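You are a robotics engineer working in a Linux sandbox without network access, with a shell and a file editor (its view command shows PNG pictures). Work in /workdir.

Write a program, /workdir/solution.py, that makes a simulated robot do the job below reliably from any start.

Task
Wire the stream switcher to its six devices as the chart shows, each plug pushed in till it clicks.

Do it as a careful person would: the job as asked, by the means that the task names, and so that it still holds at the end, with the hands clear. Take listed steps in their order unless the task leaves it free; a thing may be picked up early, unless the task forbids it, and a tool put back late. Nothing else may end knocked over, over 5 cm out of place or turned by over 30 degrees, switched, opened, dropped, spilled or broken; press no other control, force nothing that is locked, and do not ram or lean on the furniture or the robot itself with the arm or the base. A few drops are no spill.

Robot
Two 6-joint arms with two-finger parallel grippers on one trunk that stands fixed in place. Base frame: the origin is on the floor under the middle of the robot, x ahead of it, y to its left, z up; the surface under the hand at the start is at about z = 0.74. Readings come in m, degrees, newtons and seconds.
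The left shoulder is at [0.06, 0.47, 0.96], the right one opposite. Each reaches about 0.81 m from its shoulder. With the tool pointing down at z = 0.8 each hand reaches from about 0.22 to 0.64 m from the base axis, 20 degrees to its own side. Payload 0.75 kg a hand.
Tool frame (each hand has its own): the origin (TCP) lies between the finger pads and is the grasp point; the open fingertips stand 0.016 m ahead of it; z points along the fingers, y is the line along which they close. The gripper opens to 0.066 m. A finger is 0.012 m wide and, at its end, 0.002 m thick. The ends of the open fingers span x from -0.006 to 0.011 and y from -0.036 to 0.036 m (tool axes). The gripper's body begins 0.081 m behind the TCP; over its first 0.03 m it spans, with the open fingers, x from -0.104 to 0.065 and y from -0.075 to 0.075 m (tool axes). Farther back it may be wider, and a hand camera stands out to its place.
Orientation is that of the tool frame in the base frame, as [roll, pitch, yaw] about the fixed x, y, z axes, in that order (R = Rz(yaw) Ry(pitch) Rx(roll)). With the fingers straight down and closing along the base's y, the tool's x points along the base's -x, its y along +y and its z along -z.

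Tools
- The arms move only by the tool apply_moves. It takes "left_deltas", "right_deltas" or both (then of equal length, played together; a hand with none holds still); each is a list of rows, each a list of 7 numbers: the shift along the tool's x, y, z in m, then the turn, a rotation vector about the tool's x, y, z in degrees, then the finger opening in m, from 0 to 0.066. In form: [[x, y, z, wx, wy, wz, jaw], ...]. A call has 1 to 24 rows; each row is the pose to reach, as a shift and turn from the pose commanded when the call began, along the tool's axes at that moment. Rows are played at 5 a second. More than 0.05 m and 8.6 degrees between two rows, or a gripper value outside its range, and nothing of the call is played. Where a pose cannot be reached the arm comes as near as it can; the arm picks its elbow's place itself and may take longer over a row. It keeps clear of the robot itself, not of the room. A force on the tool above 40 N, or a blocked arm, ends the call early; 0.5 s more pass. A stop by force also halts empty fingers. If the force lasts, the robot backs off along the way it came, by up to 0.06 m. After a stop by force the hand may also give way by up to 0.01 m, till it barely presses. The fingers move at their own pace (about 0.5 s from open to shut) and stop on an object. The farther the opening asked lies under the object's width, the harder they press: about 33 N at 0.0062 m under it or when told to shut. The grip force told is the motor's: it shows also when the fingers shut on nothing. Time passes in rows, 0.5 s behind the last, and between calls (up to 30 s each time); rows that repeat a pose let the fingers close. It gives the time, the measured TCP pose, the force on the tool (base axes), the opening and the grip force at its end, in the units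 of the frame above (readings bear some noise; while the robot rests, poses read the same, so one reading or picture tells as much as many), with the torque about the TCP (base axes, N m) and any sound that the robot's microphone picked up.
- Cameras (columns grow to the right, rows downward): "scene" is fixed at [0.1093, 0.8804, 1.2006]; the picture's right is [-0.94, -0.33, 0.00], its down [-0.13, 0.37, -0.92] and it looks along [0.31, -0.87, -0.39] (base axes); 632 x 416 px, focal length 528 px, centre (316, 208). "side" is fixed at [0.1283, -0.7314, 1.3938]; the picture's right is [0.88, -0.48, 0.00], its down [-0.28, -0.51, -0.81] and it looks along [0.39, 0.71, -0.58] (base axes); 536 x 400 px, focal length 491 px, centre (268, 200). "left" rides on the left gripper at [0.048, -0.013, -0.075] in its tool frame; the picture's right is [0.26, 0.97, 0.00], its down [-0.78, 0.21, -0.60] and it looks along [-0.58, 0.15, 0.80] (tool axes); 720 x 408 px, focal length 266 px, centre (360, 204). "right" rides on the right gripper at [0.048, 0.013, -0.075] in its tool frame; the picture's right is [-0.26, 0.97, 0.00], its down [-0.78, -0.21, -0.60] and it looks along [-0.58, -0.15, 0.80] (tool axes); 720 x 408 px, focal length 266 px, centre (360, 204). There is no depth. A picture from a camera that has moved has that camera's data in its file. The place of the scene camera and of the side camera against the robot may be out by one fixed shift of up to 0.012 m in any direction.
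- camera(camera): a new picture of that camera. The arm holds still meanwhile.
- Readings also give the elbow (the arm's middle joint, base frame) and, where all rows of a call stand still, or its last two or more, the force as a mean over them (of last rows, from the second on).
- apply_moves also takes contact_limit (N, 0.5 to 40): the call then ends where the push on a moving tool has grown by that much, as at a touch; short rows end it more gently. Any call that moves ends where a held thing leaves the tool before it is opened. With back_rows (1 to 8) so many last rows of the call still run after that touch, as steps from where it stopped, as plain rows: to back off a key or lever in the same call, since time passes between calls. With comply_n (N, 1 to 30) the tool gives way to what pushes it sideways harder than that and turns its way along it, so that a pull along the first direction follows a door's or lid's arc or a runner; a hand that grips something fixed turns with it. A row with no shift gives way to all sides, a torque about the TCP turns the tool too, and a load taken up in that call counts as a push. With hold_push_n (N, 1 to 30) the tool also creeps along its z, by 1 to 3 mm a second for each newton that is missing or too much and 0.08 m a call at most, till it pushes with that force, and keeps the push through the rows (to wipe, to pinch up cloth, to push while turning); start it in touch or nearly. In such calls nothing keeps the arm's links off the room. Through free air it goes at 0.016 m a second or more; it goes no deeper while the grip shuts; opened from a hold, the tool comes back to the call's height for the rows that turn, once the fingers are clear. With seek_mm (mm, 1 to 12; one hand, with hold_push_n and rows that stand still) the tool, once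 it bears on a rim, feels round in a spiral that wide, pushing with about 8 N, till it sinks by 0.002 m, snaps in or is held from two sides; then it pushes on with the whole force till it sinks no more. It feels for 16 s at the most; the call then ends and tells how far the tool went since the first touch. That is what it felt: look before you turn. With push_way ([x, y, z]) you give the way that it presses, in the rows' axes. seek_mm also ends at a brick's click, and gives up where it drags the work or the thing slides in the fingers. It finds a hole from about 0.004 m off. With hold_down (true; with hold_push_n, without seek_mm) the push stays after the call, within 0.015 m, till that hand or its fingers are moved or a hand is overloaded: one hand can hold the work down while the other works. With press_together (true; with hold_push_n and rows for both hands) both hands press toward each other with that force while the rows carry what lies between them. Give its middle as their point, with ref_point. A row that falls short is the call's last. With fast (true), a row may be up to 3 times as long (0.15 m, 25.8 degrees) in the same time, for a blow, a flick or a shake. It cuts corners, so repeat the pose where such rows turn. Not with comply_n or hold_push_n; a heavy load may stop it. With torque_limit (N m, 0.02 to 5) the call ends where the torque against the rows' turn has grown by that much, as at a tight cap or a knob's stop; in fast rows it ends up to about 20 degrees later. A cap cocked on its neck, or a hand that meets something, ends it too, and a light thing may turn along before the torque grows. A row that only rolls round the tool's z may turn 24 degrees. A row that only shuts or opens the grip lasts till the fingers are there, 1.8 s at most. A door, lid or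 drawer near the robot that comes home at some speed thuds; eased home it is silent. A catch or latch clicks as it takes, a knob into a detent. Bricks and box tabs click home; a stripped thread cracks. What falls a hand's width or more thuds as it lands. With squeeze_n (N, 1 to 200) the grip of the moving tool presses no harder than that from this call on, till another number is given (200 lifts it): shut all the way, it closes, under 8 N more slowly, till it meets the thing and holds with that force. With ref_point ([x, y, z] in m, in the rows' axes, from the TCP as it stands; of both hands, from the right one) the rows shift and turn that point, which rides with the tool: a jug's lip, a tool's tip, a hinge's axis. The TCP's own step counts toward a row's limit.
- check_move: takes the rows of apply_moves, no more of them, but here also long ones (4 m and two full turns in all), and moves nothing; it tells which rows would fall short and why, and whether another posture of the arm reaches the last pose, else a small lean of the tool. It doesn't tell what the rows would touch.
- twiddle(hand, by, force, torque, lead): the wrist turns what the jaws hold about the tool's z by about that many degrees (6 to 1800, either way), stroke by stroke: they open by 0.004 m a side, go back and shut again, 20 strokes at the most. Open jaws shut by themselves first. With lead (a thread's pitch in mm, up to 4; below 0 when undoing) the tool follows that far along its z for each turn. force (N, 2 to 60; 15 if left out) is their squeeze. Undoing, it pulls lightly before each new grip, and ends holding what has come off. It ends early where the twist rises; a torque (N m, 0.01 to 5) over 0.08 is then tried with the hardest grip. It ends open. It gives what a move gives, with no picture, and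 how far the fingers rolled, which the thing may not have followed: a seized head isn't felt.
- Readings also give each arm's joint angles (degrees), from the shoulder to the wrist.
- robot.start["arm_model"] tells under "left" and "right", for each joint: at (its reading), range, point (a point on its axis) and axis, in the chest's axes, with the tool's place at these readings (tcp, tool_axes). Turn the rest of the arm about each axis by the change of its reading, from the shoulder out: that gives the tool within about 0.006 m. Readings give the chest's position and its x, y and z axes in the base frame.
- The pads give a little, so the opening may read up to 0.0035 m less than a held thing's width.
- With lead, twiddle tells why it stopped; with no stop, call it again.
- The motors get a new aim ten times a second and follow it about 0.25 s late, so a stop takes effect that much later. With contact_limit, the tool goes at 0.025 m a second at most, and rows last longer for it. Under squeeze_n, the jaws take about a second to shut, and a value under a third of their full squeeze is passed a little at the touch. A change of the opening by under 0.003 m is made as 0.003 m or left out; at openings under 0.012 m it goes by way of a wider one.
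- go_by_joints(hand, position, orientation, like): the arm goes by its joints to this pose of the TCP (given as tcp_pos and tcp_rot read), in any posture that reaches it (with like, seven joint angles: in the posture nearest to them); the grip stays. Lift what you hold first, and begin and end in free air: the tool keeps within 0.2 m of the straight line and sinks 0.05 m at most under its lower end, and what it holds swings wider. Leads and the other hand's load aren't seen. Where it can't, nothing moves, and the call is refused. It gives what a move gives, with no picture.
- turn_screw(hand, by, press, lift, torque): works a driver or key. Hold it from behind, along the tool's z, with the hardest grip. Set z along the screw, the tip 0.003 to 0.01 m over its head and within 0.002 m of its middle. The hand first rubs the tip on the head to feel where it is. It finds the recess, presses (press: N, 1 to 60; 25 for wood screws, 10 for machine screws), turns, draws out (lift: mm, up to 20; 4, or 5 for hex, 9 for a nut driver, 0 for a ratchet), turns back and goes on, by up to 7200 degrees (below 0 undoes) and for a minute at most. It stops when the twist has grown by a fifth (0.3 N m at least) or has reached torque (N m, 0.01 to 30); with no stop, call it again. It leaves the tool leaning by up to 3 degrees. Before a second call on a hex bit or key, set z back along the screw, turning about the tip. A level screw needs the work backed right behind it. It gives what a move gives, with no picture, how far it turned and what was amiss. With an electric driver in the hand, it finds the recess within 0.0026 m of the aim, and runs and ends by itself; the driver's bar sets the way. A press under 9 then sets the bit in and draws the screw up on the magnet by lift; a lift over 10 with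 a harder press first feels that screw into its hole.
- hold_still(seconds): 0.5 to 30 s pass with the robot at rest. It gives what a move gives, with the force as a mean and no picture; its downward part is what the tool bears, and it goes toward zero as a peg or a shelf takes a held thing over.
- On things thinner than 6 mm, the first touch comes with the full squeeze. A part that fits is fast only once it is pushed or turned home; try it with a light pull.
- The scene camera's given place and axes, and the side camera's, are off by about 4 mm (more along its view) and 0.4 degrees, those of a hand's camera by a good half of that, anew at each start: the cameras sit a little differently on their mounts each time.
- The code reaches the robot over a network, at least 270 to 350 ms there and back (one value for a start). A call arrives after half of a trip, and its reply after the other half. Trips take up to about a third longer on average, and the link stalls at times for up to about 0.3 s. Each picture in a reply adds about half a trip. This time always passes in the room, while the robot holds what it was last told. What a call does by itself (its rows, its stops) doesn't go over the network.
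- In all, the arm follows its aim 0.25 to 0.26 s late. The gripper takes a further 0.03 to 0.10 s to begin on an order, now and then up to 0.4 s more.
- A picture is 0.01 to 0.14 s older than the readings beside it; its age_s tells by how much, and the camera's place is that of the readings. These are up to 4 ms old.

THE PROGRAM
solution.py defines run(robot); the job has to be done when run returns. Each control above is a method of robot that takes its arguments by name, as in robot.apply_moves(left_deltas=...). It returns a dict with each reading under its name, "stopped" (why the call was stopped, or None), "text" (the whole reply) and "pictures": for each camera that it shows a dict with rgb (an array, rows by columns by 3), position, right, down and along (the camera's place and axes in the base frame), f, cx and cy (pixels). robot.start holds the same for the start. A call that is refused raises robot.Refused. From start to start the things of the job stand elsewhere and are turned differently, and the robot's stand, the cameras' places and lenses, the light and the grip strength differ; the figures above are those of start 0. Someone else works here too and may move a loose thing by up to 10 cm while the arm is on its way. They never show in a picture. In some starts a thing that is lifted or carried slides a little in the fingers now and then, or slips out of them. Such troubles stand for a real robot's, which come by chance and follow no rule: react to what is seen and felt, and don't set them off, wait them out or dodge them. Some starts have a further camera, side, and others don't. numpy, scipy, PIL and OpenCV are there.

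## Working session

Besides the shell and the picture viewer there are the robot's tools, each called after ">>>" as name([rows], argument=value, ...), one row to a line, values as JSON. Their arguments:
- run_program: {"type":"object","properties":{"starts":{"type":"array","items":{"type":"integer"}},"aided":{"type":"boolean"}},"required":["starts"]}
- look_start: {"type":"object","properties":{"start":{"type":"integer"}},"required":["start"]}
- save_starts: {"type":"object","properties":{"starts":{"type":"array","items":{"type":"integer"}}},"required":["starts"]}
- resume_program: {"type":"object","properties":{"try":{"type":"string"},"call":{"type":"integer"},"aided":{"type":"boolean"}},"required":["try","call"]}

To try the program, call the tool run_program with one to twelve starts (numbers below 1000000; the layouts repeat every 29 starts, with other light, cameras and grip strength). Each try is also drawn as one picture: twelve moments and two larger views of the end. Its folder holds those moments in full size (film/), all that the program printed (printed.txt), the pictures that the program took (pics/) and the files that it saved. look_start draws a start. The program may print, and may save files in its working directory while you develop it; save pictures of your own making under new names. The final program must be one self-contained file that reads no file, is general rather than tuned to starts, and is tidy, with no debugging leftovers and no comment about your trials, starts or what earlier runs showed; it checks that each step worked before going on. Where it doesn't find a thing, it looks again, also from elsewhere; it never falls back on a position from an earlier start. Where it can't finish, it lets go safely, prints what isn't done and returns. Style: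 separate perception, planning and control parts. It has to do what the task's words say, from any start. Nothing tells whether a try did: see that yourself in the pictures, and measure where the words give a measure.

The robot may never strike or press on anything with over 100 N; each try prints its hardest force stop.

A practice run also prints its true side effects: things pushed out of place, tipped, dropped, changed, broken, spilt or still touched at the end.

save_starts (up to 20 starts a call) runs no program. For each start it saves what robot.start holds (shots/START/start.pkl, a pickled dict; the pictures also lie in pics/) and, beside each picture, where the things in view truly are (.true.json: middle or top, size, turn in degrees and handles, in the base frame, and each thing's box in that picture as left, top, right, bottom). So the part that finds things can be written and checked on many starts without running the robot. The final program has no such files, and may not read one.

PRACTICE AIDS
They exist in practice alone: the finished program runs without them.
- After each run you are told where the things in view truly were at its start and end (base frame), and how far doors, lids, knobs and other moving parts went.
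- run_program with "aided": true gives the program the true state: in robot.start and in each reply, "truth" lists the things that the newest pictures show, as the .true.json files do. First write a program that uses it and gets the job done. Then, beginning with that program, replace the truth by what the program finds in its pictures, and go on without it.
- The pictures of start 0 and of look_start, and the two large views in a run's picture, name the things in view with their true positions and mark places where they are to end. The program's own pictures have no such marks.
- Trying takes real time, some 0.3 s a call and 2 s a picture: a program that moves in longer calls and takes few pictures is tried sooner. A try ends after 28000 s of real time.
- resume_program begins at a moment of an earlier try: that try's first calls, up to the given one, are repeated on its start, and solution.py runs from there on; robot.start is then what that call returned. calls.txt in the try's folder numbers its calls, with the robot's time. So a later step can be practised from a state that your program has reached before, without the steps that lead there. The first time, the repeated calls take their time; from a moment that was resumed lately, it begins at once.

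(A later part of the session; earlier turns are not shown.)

View /workdir/view/a.png

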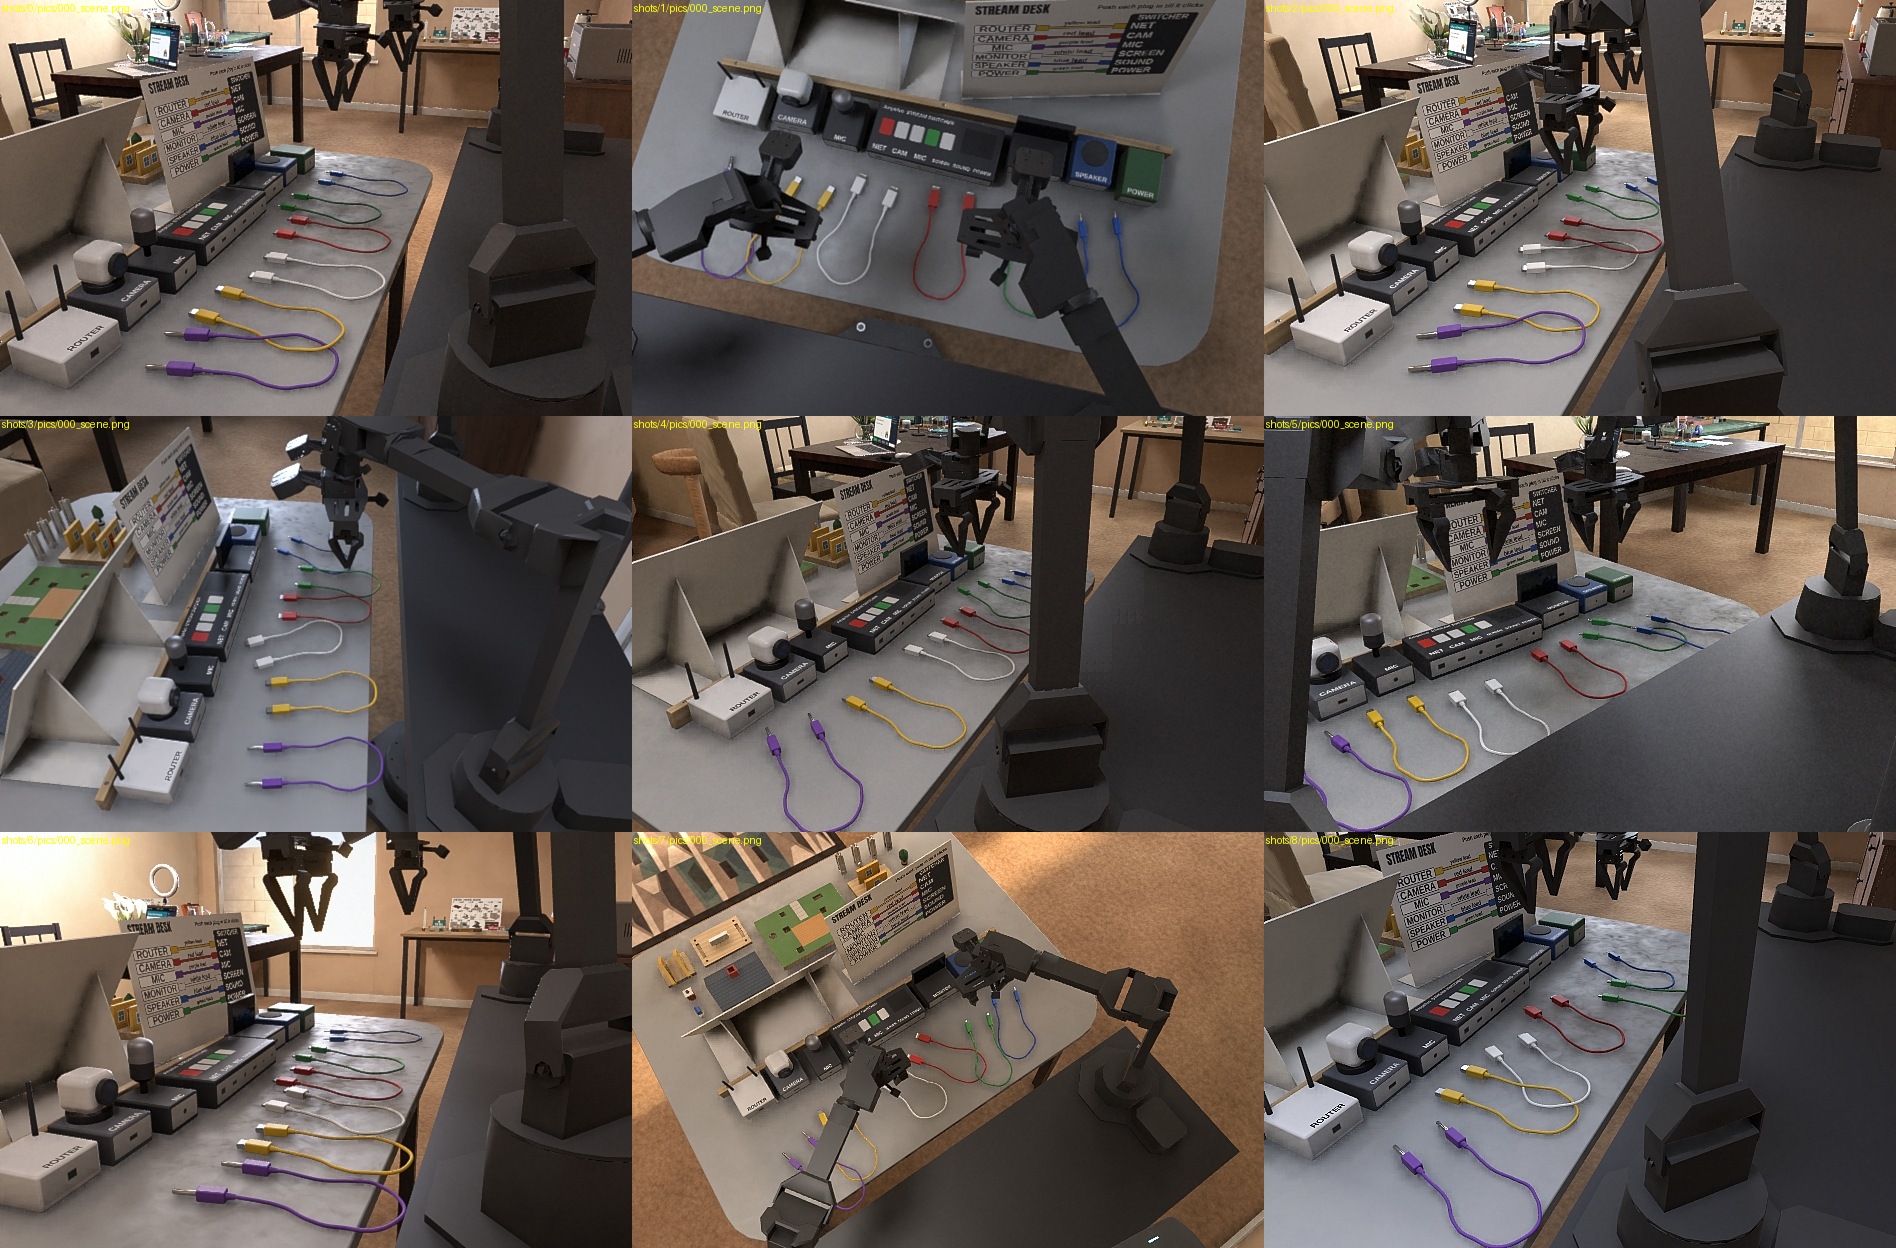

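View /workdir/view/b.png

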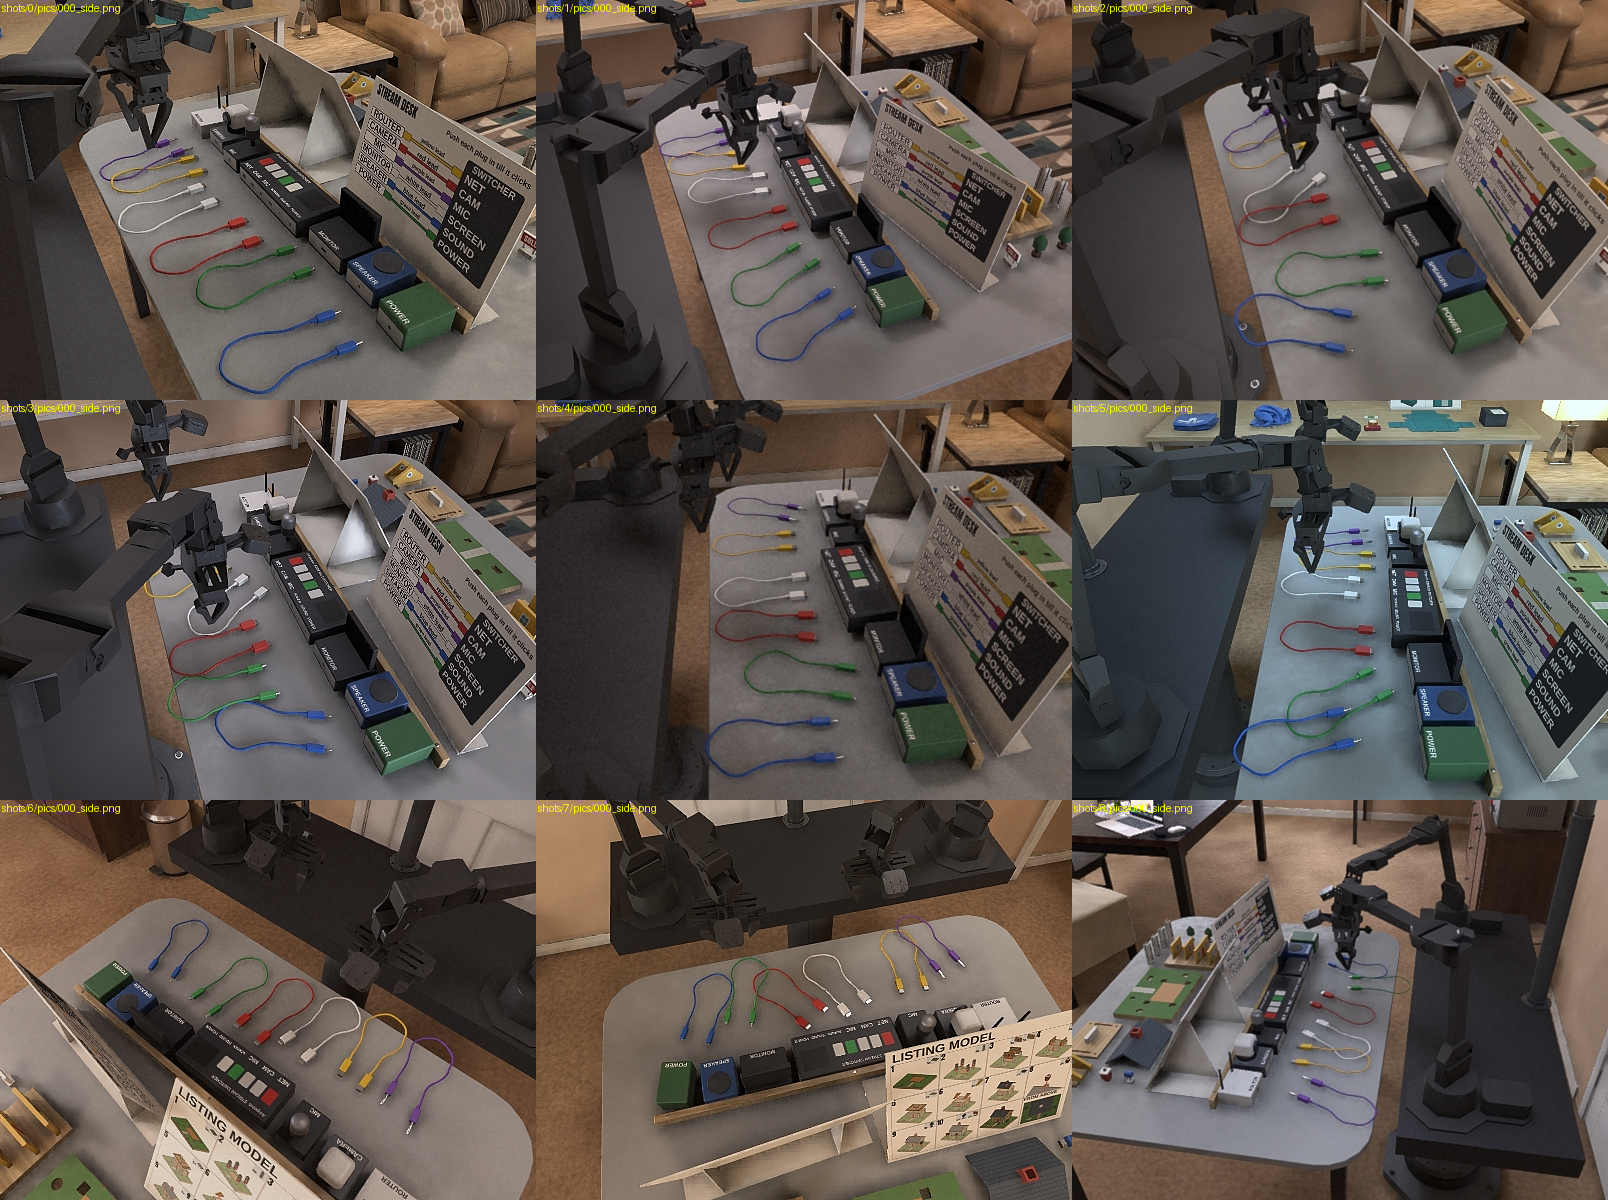

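```bash
cd /workdir && python3 dev/mont.py view/a.png 1 3 shots/6/pics/000_scene.png;  python3 dev/mont.py view/b.png 1 3 shots/5/pics/000_scene.png; python3 - <<'E'
import json,glob,pickle
for s in range(15):
    th={}
    for f in glob.glob(f'shots/{s}/pics/*.true.json'):
        for t in json.load(open(f))['things']:
            th[(t['name'],tuple(t['centre']))]=t
    d=pickle.load(open(f'shots/{s}/start.pkl','rb'))
    print(s,d['chest position'],d['arm_model']['left']['point'][1],d['left_tcp_pos'],d['right_tcp_pos'],[(k,v['f'],v['rgb'].shape[:2]) for k,v in d['pictures'].items()])
    print('   ',' '.join(f"{k[0][:3]}({k[1][0]:.3f},{k[1][1]:.3f},{k[1][2]:.3f},{t['yaw']+90:.0f},{t['tilt']})" for k,t in sorted(th.items(),key=lambda a:-a[0][1][1]) if 'plug' in k[0]))
    print('   ',set(k[0] for k in th if 'plug' not in k[0] and 'lead' not in k[0]))
E
```

```text
0 [0.0001, -0.0, 0.96] [0.06, 0.47, 0.0] [0.3272, 0.1345, 1.0445] [0.2715, -0.0997, 1.0701] [('scene', 528.4, (416, 632)), ('right', 266.0, (408, 720)), ('left', 266.0, (408, 720)), ('side', 490.8, (400, 536))]
    pur(0.452,0.421,0.747,14,90) pur(0.469,0.353,0.747,13,88) yel(0.470,0.308,0.746,-4,90) yel(0.465,0.238,0.746,-4,90) whi(0.437,0.177,0.746,3,90) whi(0.441,0.107,0.746,3,90) red(0.464,0.012,0.746,-2,90) red(0.462,-0.058,0.746,-2,90) blu(0.485,-0.290,0.746,-6,90) blu(0.477,-0.360,0.746,-6,90)
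    set()
1 [-0.0, 0.0001, 0.9601] [0.06, 0.47, 0.0] [0.3318, 0.1223, 1.0019] [0.3546, -0.2212, 1.057] [('scene', 569.0, (416, 632)), ('right', 266.0, (408, 720)), ('left', 266.0, (408, 720)), ('side', 549.5, (400, 536))]
    pur(0.443,0.341,0.747,2,90) pur(0.437,0.271,0.747,5,90) yel(0.438,0.203,0.746,-16,90) yel(0.433,0.133,0.746,-17,90) whi(0.472,0.076,0.746,-11,90) whi(0.459,0.007,0.746,-11,90) red(0.477,-0.080,0.746,2,90) red(0.480,-0.150,0.746,2,90) blu(0.480,-0.383,0.746,18,90) blu(0.502,-0.450,0.746,18,90)
    set()
2 [0.0001, 0.0001, 0.9599] [0.06, 0.47, 0.0] [0.3445, 0.0754, 0.9649] [0.3565, -0.218, 1.0315] [('scene', 523.2, (416, 632)), ('right', 266.0, (408, 720)), ('left', 266.0, (408, 720)), ('side', 448.7, (400, 536))]
    pur(0.426,0.342,0.747,34,90) pur(0.463,0.281,0.747,37,90) yel(0.456,0.218,0.746,10,90) yel(0.476,0.151,0.746,11,90) whi(0.423,0.065,0.746,30,90) whi(0.462,0.006,0.746,30,90) red(0.441,-0.060,0.747,1,88) red(0.441,-0.134,0.746,0,90) blu(0.389,-0.366,0.746,-31,90) blu(0.353,-0.426,0.746,-32,90)
    set()
3 [-0.0001, 0.0, 0.9601] [0.06, 0.47, 0.0] [0.308, 0.1756, 1.0533] [0.3319, -0.1183, 0.9859] [('scene', 462.0, (416, 632)), ('right', 266.0, (408, 720)), ('left', 266.0, (408, 720)), ('side', 450.0, (400, 536))]
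    pur(0.412,0.439,0.747,9,90) pur(0.423,0.370,0.747,9,90) yel(0.413,0.283,0.746,12,90) yel(0.427,0.215,0.746,12,90) whi(0.465,0.164,0.746,28,90) whi(0.498,0.102,0.746,28,90) red(0.435,0.012,0.746,5,90) red(0.443,-0.058,0.746,4,90) blu(0.495,-0.257,0.746,-24,90) blu(0.466,-0.321,0.746,-28,90)
    set()
4 [-0.0, 0.0001, 0.9599] [0.06, 0.47, 0.0] [0.3183, 0.1556, 1.0194] [0.2705, -0.1012, 1.0579] [('scene', 491.4, (416, 632)), ('right', 266.0, (408, 720)), ('left', 266.0, (408, 720)), ('side', 453.0, (400, 536))]
    pur(0.500,0.453,0.747,-29,90) pur(0.467,0.392,0.747,-29,90) yel(0.450,0.311,0.746,-4,90) yel(0.445,0.241,0.746,-4,90) whi(0.458,0.115,0.746,3,90) whi(0.443,0.043,0.746,-1,90) red(0.454,-0.028,0.746,-10,90) red(0.444,-0.094,0.746,-16,90) blu(0.438,-0.305,0.746,-5,90) blu(0.432,-0.374,0.746,-5,90)
    set()
5 [0.0, 0.0, 0.9601] [0.06, 0.47, 0.0] [0.3418, 0.0906, 1.0352] [0.3686, -0.1957, 0.9944] [('scene', 571.5, (416, 632)), ('right', 266.0, (408, 720)), ('left', 266.0, (408, 720)), ('side', 422.1, (400, 536))]
    pur(0.477,0.345,0.747,6,90) pur(0.483,0.275,0.747,6,90) yel(0.500,0.205,0.746,-6,90) yel(0.492,0.136,0.746,-6,90) whi(0.457,0.076,0.746,-10,90) whi(0.445,0.007,0.746,-10,90) red(0.478,-0.127,0.746,-8,90) red(0.468,-0.196,0.746,-8,90) blu(0.409,-0.362,0.746,15,88) blu(0.426,-0.431,0.746,15,90)
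    set()
6 [0.0002, -0.0001, 0.9599] [0.06, 0.47, 0.0] [0.3634, 0.2071, 1.0336] [0.2794, -0.0718, 1.052] [('scene', 550.8, (416, 632)), ('right', 266.0, (408, 720)), ('left', 266.0, (408, 720)), ('side', 430.6, (400, 536))]
    pur(0.417,0.401,0.747,9,90) pur(0.396,0.328,0.747,3,90) yel(0.409,0.274,0.746,0,90) yel(0.406,0.218,0.746,6,90) whi(0.437,0.135,0.746,-8,90) whi(0.429,0.068,0.746,-13,90) red(0.466,0.022,0.746,-5,90) red(0.460,-0.048,0.746,-5,90) blu(0.467,-0.284,0.746,17,90) blu(0.487,-0.351,0.746,17,90)
    set()
7 [-0.0002, 0.0001, 0.9599] [0.06, 0.47, 0.0] [0.3482, 0.0591, 1.0116] [0.4016, -0.2732, 1.0265] [('scene', 519.1, (416, 632)), ('right', 266.0, (408, 720)), ('left', 266.0, (408, 720)), ('side', 404.8, (400, 536))]
    pur(0.398,0.334,0.747,17,90) pur(0.418,0.266,0.747,15,88) yel(0.451,0.211,0.746,-6,90) yel(0.445,0.142,0.746,-6,90) whi(0.455,0.035,0.746,22,90) whi(0.481,-0.030,0.746,22,90) red(0.452,-0.090,0.746,35,90) red(0.492,-0.147,0.746,35,90) blu(0.481,-0.388,0.746,-24,90) blu(0.453,-0.452,0.746,-24,90)
    set()
8 [-0.0, 0.0003, 0.96] [0.06, 0.47, 0.0] [0.3562, 0.2188, 1.0627] [0.3855, -0.1579, 0.9655] [('scene', 545.1, (416, 632)), ('right', 266.0, (408, 720)), ('left', 266.0, (408, 720)), ('side', 549.5, (400, 536))]
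    pur(0.446,0.434,0.747,-20,90) pur(0.423,0.368,0.747,-20,90) yel(0.475,0.296,0.746,1,90) yel(0.476,0.227,0.747,0,88) whi(0.478,0.167,0.746,-28,90) whi(0.446,0.105,0.746,-28,90) red(0.487,0.008,0.746,-23,90) red(0.460,-0.056,0.746,-23,90) blu(0.482,-0.253,0.746,-32,90) blu(0.445,-0.313,0.746,-32,90)
    set()
9 [0.0001, 0.0, 0.9599] [0.06, 0.47, 0.0] [0.3582, 0.217, 1.0629] [0.3285, -0.13, 0.9886] [('scene', 517.7, (416, 632)), ('right', 266.0, (408, 720)), ('left', 266.0, (408, 720)), ('side', 401.6, (400, 536))]
    pur(0.463,0.451,0.747,2,90) pur(0.466,0.381,0.747,2,90) yel(0.501,0.290,0.746,4,90) yel(0.505,0.220,0.746,3,90) whi(0.454,0.104,0.746,25,90) whi(0.483,0.041,0.746,25,90) red(0.454,-0.023,0.746,8,88) red(0.458,-0.084,0.746,9,90) blu(0.384,-0.270,0.746,-24,90) blu(0.356,-0.334,0.746,-24,90)
    set()
10 [0.0003, 0.0001, 0.9599] [0.06, 0.47, 0.0] [0.3132, 0.1645, 1.0938] [0.3373, -0.1021, 1.0278] [('scene', 536.3, (416, 632)), ('right', 266.0, (408, 720)), ('left', 266.0, (408, 720)), ('side', 389.6, (400, 536))]
    pur(0.377,0.426,0.747,41,90) pur(0.422,0.370,0.747,38,89) yel(0.468,0.306,0.746,-14,90) yel(0.452,0.237,0.746,-13,90) whi(0.471,0.152,0.746,2,90) whi(0.474,0.082,0.746,2,90) red(0.448,0.019,0.746,15,90) red(0.466,-0.049,0.746,15,90) blu(0.430,-0.294,0.746,27,90) blu(0.461,-0.356,0.746,27,90)
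    set()
11 [-0.0003, -0.0002, 0.9601] [0.06, 0.47, 0.0] [0.3487, 0.231, 1.0304] [0.3461, -0.0631, 1.0233] [('scene', 571.5, (416, 632)), ('right', 266.0, (408, 720)), ('left', 266.0, (408, 720)), ('side', 352.6, (400, 536))]
    pur(0.435,0.485,0.747,4,90) pur(0.386,0.405,0.747,-4,90) yel(0.438,0.357,0.746,2,90) yel(0.448,0.291,0.746,-2,90) whi(0.475,0.226,0.746,-10,90) whi(0.460,0.158,0.746,-11,90) red(0.475,0.062,0.746,-16,90) red(0.456,-0.005,0.746,-16,90) blu(0.403,-0.203,0.746,-22,90) blu(0.377,-0.268,0.746,-22,90)
    set()
12 [-0.0001, -0.0, 0.9601] [0.06, 0.47, 0.0] [0.3167, 0.159, 1.0705] [0.3316, -0.1195, 1.0208] [('scene', 571.5, (416, 632)), ('right', 266.0, (408, 720)), ('left', 266.0, (408, 720)), ('side', 549.5, (400, 536))]
    pur(0.445,0.432,0.747,-15,90) pur(0.397,0.383,0.747,-16,90) yel(0.443,0.302,0.746,-11,90) yel(0.412,0.243,0.746,-20,90) whi(0.493,0.158,0.746,-21,90) whi(0.468,0.093,0.746,-21,90) red(0.421,0.029,0.746,12,90) red(0.414,-0.045,0.746,13,90) blu(0.480,-0.313,0.746,-29,90) blu(0.446,-0.374,0.746,-29,90)
    set()
13 [0.0001, -0.0001, 0.9601] [0.06, 0.47, 0.0] [0.2726, 0.0976, 1.0781] [0.373, -0.2516, 1.0069] [('scene', 541.1, (416, 632)), ('right', 266.0, (408, 720)), ('left', 266.0, (408, 720)), ('side', 484.2, (400, 536))]
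    pur(0.441,0.331,0.747,-19,90) pur(0.418,0.265,0.747,-19,90) yel(0.499,0.186,0.746,14,90) yel(0.516,0.118,0.746,15,90) whi(0.449,0.074,0.746,-18,89) whi(0.432,0.005,0.746,-17,90) red(0.467,-0.072,0.746,0,90) red(0.464,-0.143,0.746,1,90) blu(0.419,-0.372,0.746,-26,90) blu(0.388,-0.435,0.746,-26,90)
    set()
14 [0.0002, 0.0001, 0.9599] [0.06, 0.47, 0.0] [0.3477, 0.0601, 0.9643] [0.3613, -0.2725, 1.0159] [('scene', 390.2, (416, 632)), ('right', 266.0, (408, 720)), ('left', 266.0, (408, 720)), ('side', 434.6, (400, 536))]
    pur(0.494,0.351,0.747,-11,90) pur(0.480,0.283,0.747,-11,90) yel(0.503,0.172,0.746,5,90) yel(0.509,0.103,0.746,5,90) whi(0.458,0.052,0.746,-2,90) whi(0.440,-0.018,0.746,-3,89) red(0.428,-0.083,0.746,-29,90) red(0.405,-0.143,0.746,-31,90) blu(0.393,-0.376,0.746,-12,90) blu(0.378,-0.444,0.746,-12,90)
    set()
```

View /workdir/view/a.png

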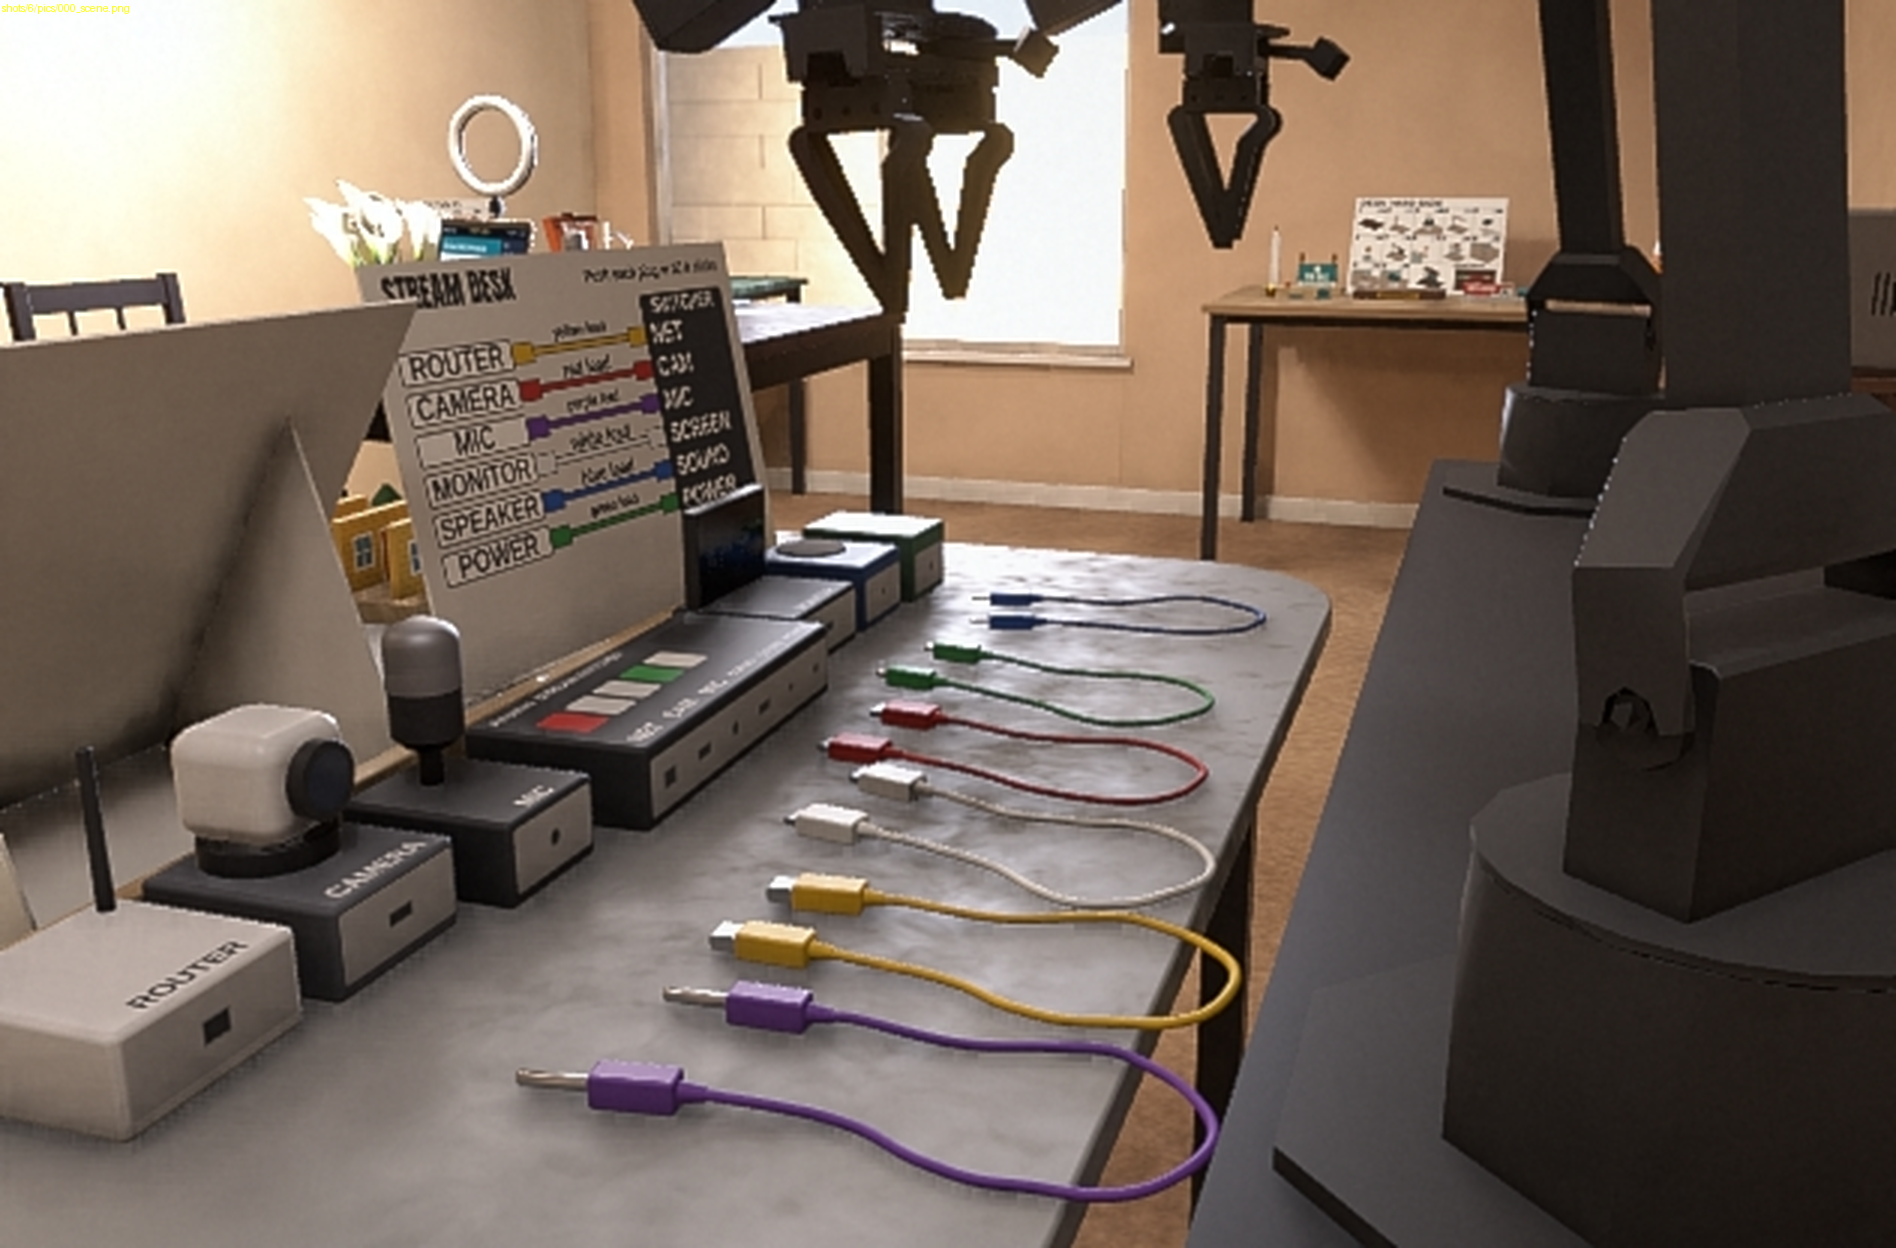

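View /workdir/view/b.png

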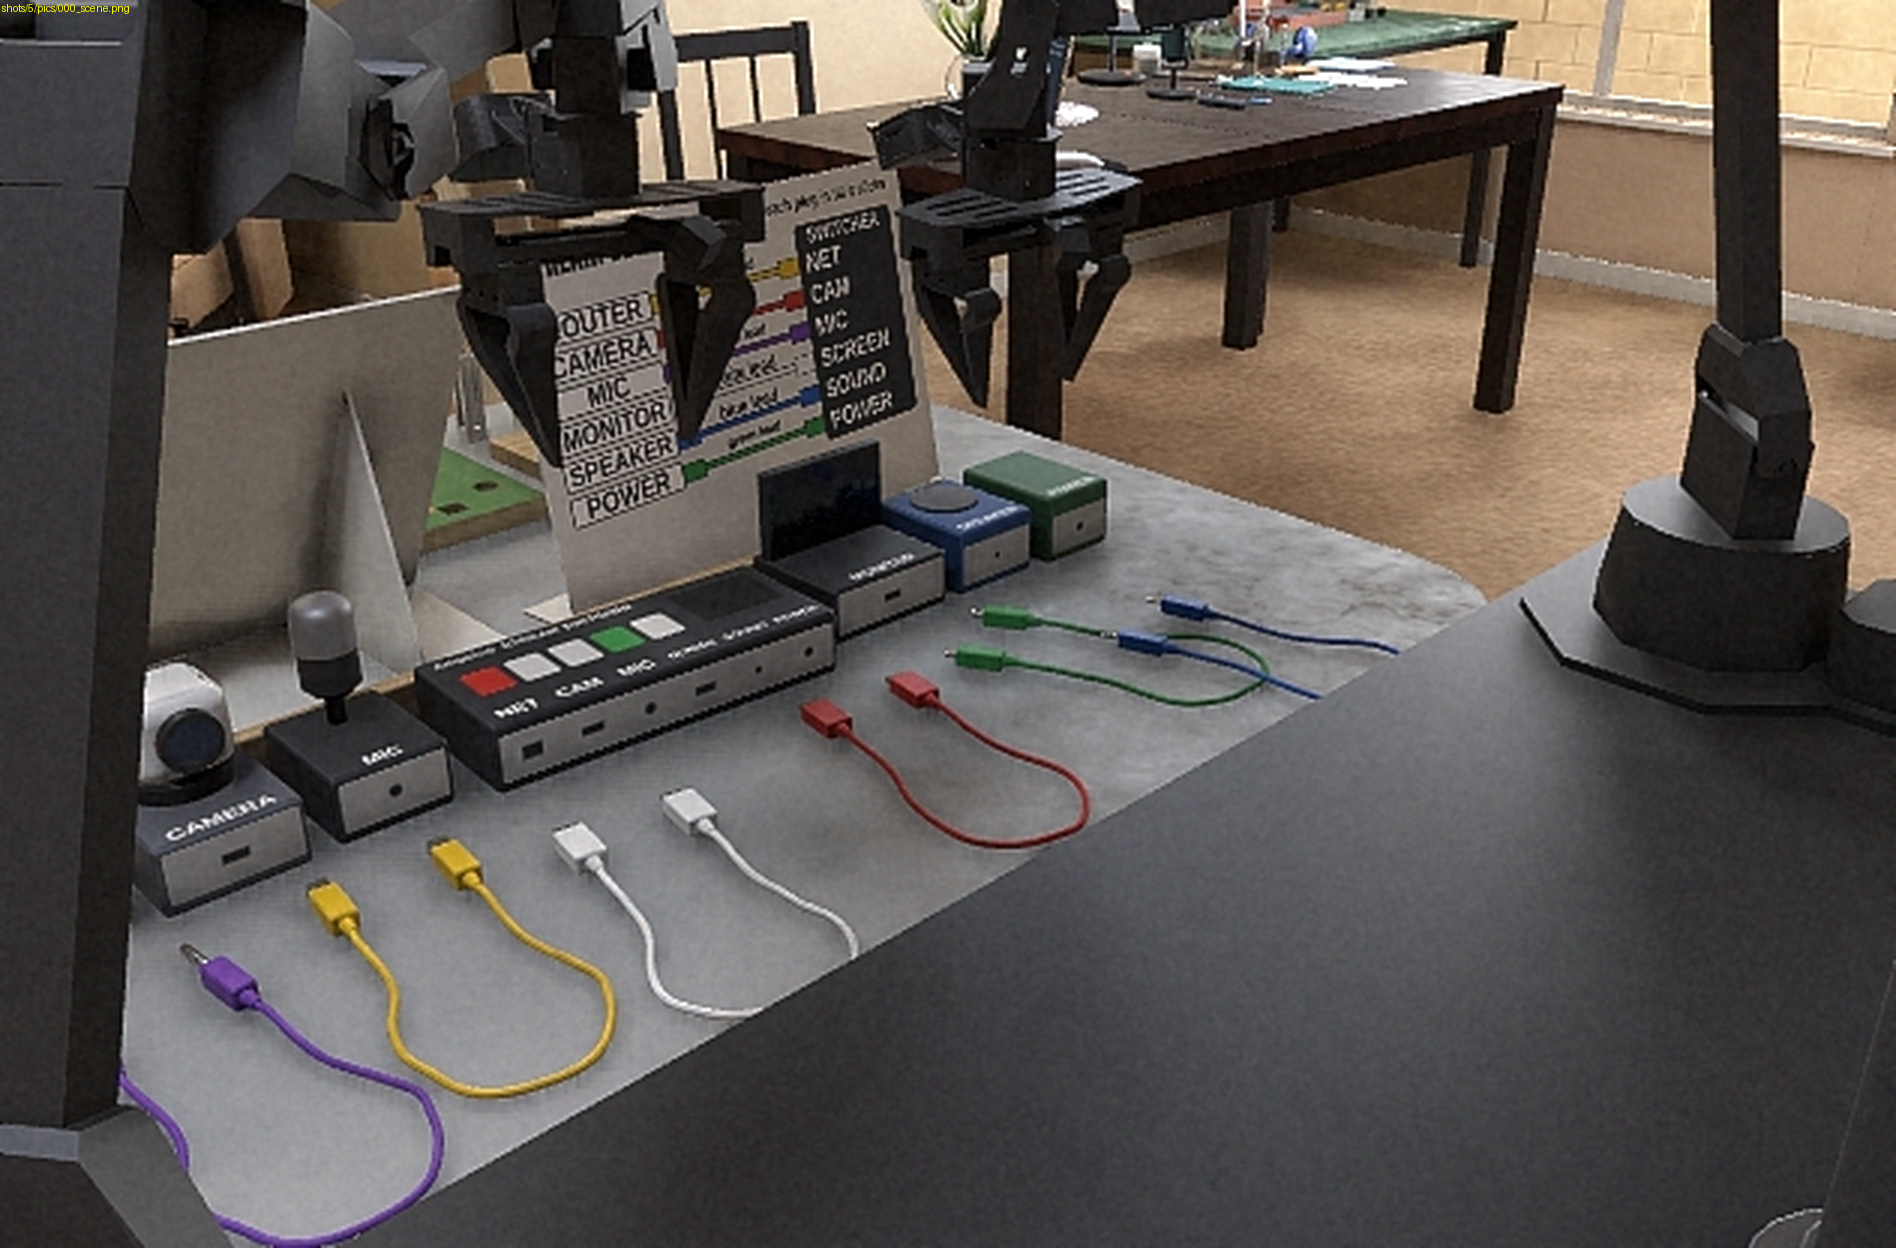

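>>> save_starts(starts=[15,16,17,18,19,20,21,22,23,24,25,26,27,28])

```text
shots/15: start.pkl, pics/000_scene.true.json, pics/000_right.true.json, pics/000_left.true.json, pics/000_side.true.json
shots/16: start.pkl, pics/000_scene.true.json, pics/000_right.true.json, pics/000_left.true.json, pics/000_side.true.json
shots/17: start.pkl, pics/000_scene.true.json, pics/000_right.true.json, pics/000_left.true.json, pics/000_side.true.json
shots/18: start.pkl, pics/000_scene.true.json, pics/000_right.true.json, pics/000_left.true.json, pics/000_side.true.json
shots/19: start.pkl, pics/000_scene.true.json, pics/000_right.true.json, pics/000_left.true.json, pics/000_side.true.json
shots/20: start.pkl, pics/000_scene.true.json, pics/000_right.true.json, pics/000_left.true.json, pics/000_side.true.json
shots/21: start.pkl, pics/000_scene.true.json, pics/000_right.true.json, pics/000_left.true.json, pics/000_side.true.json
shots/22: start.pkl, pics/000_scene.true.json, pics/000_right.true.json, pics/000_left.true.json, pics/000_side.true.json
shots/23: start.pkl, pics/000_scene.true.json, pics/000_right.true.json, pics/000_left.true.json, pics/000_side.true.json
shots/24: start.pkl, pics/000_scene.true.json, pics/000_right.true.json, pics/000_left.true.json, pics/000_side.true.json
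shots/25: start.pkl, pics/000_scene.true.json, pics/000_right.true.json, pics/000_left.true.json, pics/000_side.true.json
shots/26: start.pkl, pics/000_scene.true.json, pics/000_right.true.json, pics/000_left.true.json, pics/000_side.true.json
shots/27: start.pkl, pics/000_scene.true.json, pics/000_right.true.json, pics/000_left.true.json, pics/000_side.true.json
shots/28: start.pkl, pics/000_scene.true.json, pics/000_right.true.json, pics/000_left.true.json, pics/000_side.true.json
```

```bash
cd /workdir && python3 dev/mont.py view/a.png 4 0.75 shots/{9,10,11,12,13,14,15,16,17,18,19,20,21,22,23,24,25,26,27,28}/pics/000_scene.png; ls shots/*/pics/000_side.png | wc -l; python3 - <<'E'
import json,glob,pickle
for s in range(15,29):
    th={}
    for f in glob.glob(f'shots/{s}/pics/*.true.json'):
        for t in json.load(open(f))['things']:
            th[(t['name'],tuple(t['centre']))]=t
    print(s,' '.join(f"{k[0][:3]}({k[1][0]:.2f},{k[1][1]:.2f},{t['yaw']+90:.0f})" for k,t in sorted(th.items(),key=lambda a:-a[0][1][1]) if 'plug' in k[0]))
E
```

```text
29
15 pur(0.49,0.40,-13) pur(0.48,0.33,-13) yel(0.45,0.28,-2) yel(0.45,0.21,-2) whi(0.44,0.15,8) whi(0.45,0.08,8) red(0.42,0.03,29) red(0.44,-0.05,23) blu(0.43,-0.29,-27) blu(0.40,-0.34,-29)
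16 pur(0.39,0.43,14) pur(0.41,0.36,14) yel(0.45,0.30,33) yel(0.49,0.24,34) whi(0.46,0.18,1) whi(0.46,0.11,1) red(0.46,0.00,-14) red(0.44,-0.07,-14) blu(0.47,-0.25,33) blu(0.51,-0.31,33)
17 pur(0.44,0.44,-9) pur(0.43,0.37,-9) yel(0.49,0.30,12) yel(0.50,0.23,12) whi(0.47,0.17,7) whi(0.48,0.10,7) red(0.42,0.03,10) red(0.43,-0.04,10) blu(0.43,-0.24,3) blu(0.43,-0.31,3)
18 pur(0.45,0.39,-13) pur(0.43,0.33,-13) yel(0.41,0.28,27) yel(0.46,0.22,27) whi(0.47,0.14,-29) whi(0.43,0.08,-23) red(0.47,0.00,4) red(0.48,-0.07,4) blu(0.50,-0.26,-6) blu(0.49,-0.33,-6)
19 pur(0.50,0.40,-26) pur(0.47,0.34,-26) yel(0.45,0.27,-20) yel(0.43,0.20,-20) whi(0.43,0.12,34) whi(0.47,0.06,33) red(0.42,-0.01,32) red(0.46,-0.07,29) blu(0.38,-0.24,-14) blu(0.36,-0.31,-16)
20 pur(0.46,0.40,-15) pur(0.44,0.33,-15) yel(0.40,0.22,30) yel(0.43,0.16,29) whi(0.38,0.09,26) whi(0.41,0.03,21) red(0.37,-0.02,21) red(0.39,-0.09,21) blu(0.42,-0.31,-33) blu(0.38,-0.37,-33)
21 pur(0.38,0.37,24) pur(0.41,0.31,24) yel(0.45,0.22,5) yel(0.45,0.15,5) whi(0.38,0.12,23) whi(0.40,0.06,23) red(0.43,-0.05,11) red(0.44,-0.12,11) blu(0.42,-0.37,31) blu(0.45,-0.43,31)
22 pur(0.43,0.29,1) pur(0.43,0.22,1) yel(0.49,0.17,-29) yel(0.46,0.11,-29) whi(0.47,0.06,7) whi(0.48,-0.01,7) red(0.41,-0.09,21) red(0.41,-0.17,14) blu(0.42,-0.36,1) blu(0.42,-0.43,1)
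23 pur(0.43,0.46,-34) pur(0.39,0.40,-34) yel(0.36,0.27,33) yel(0.40,0.22,33) whi(0.37,0.14,1) whi(0.38,0.07,4) red(0.37,0.00,18) red(0.39,-0.06,19) blu(0.39,-0.26,22) blu(0.41,-0.33,22)
24 pur(0.38,0.53,8) pur(0.39,0.46,7) yel(0.42,0.37,5) yel(0.43,0.30,5) whi(0.42,0.23,-26) whi(0.39,0.17,-25) red(0.39,0.09,-5) red(0.38,0.02,-5) blu(0.42,-0.18,-31) blu(0.38,-0.24,-32)
25 pur(0.46,0.52,-9) pur(0.44,0.45,-9) yel(0.41,0.36,25) yel(0.44,0.30,20) whi(0.45,0.25,0) whi(0.46,0.18,-3) red(0.42,0.13,1) red(0.42,0.06,1) blu(0.44,-0.14,-11) blu(0.42,-0.21,-11)
26 pur(0.48,0.36,-23) pur(0.45,0.29,-23) yel(0.45,0.20,-9) yel(0.44,0.13,-9) whi(0.47,0.08,4) whi(0.47,0.01,4) red(0.44,-0.11,10) red(0.45,-0.18,10) blu(0.41,-0.39,-14) blu(0.40,-0.45,-14)
27 pur(0.41,0.42,29) pur(0.44,0.36,29) yel(0.44,0.30,24) yel(0.46,0.24,21) whi(0.47,0.14,-9) whi(0.46,0.07,-9) red(0.43,0.02,-6) red(0.42,-0.05,-6) blu(0.35,-0.25,29) blu(0.39,-0.31,29)
28 pur(0.40,0.41,33) pur(0.46,0.36,31) yel(0.47,0.26,-23) yel(0.42,0.20,-21) whi(0.49,0.14,-24) whi(0.46,0.07,-24) red(0.50,-0.03,-24) red(0.47,-0.09,-24) blu(0.48,-0.33,7) blu(0.48,-0.40,7)
```

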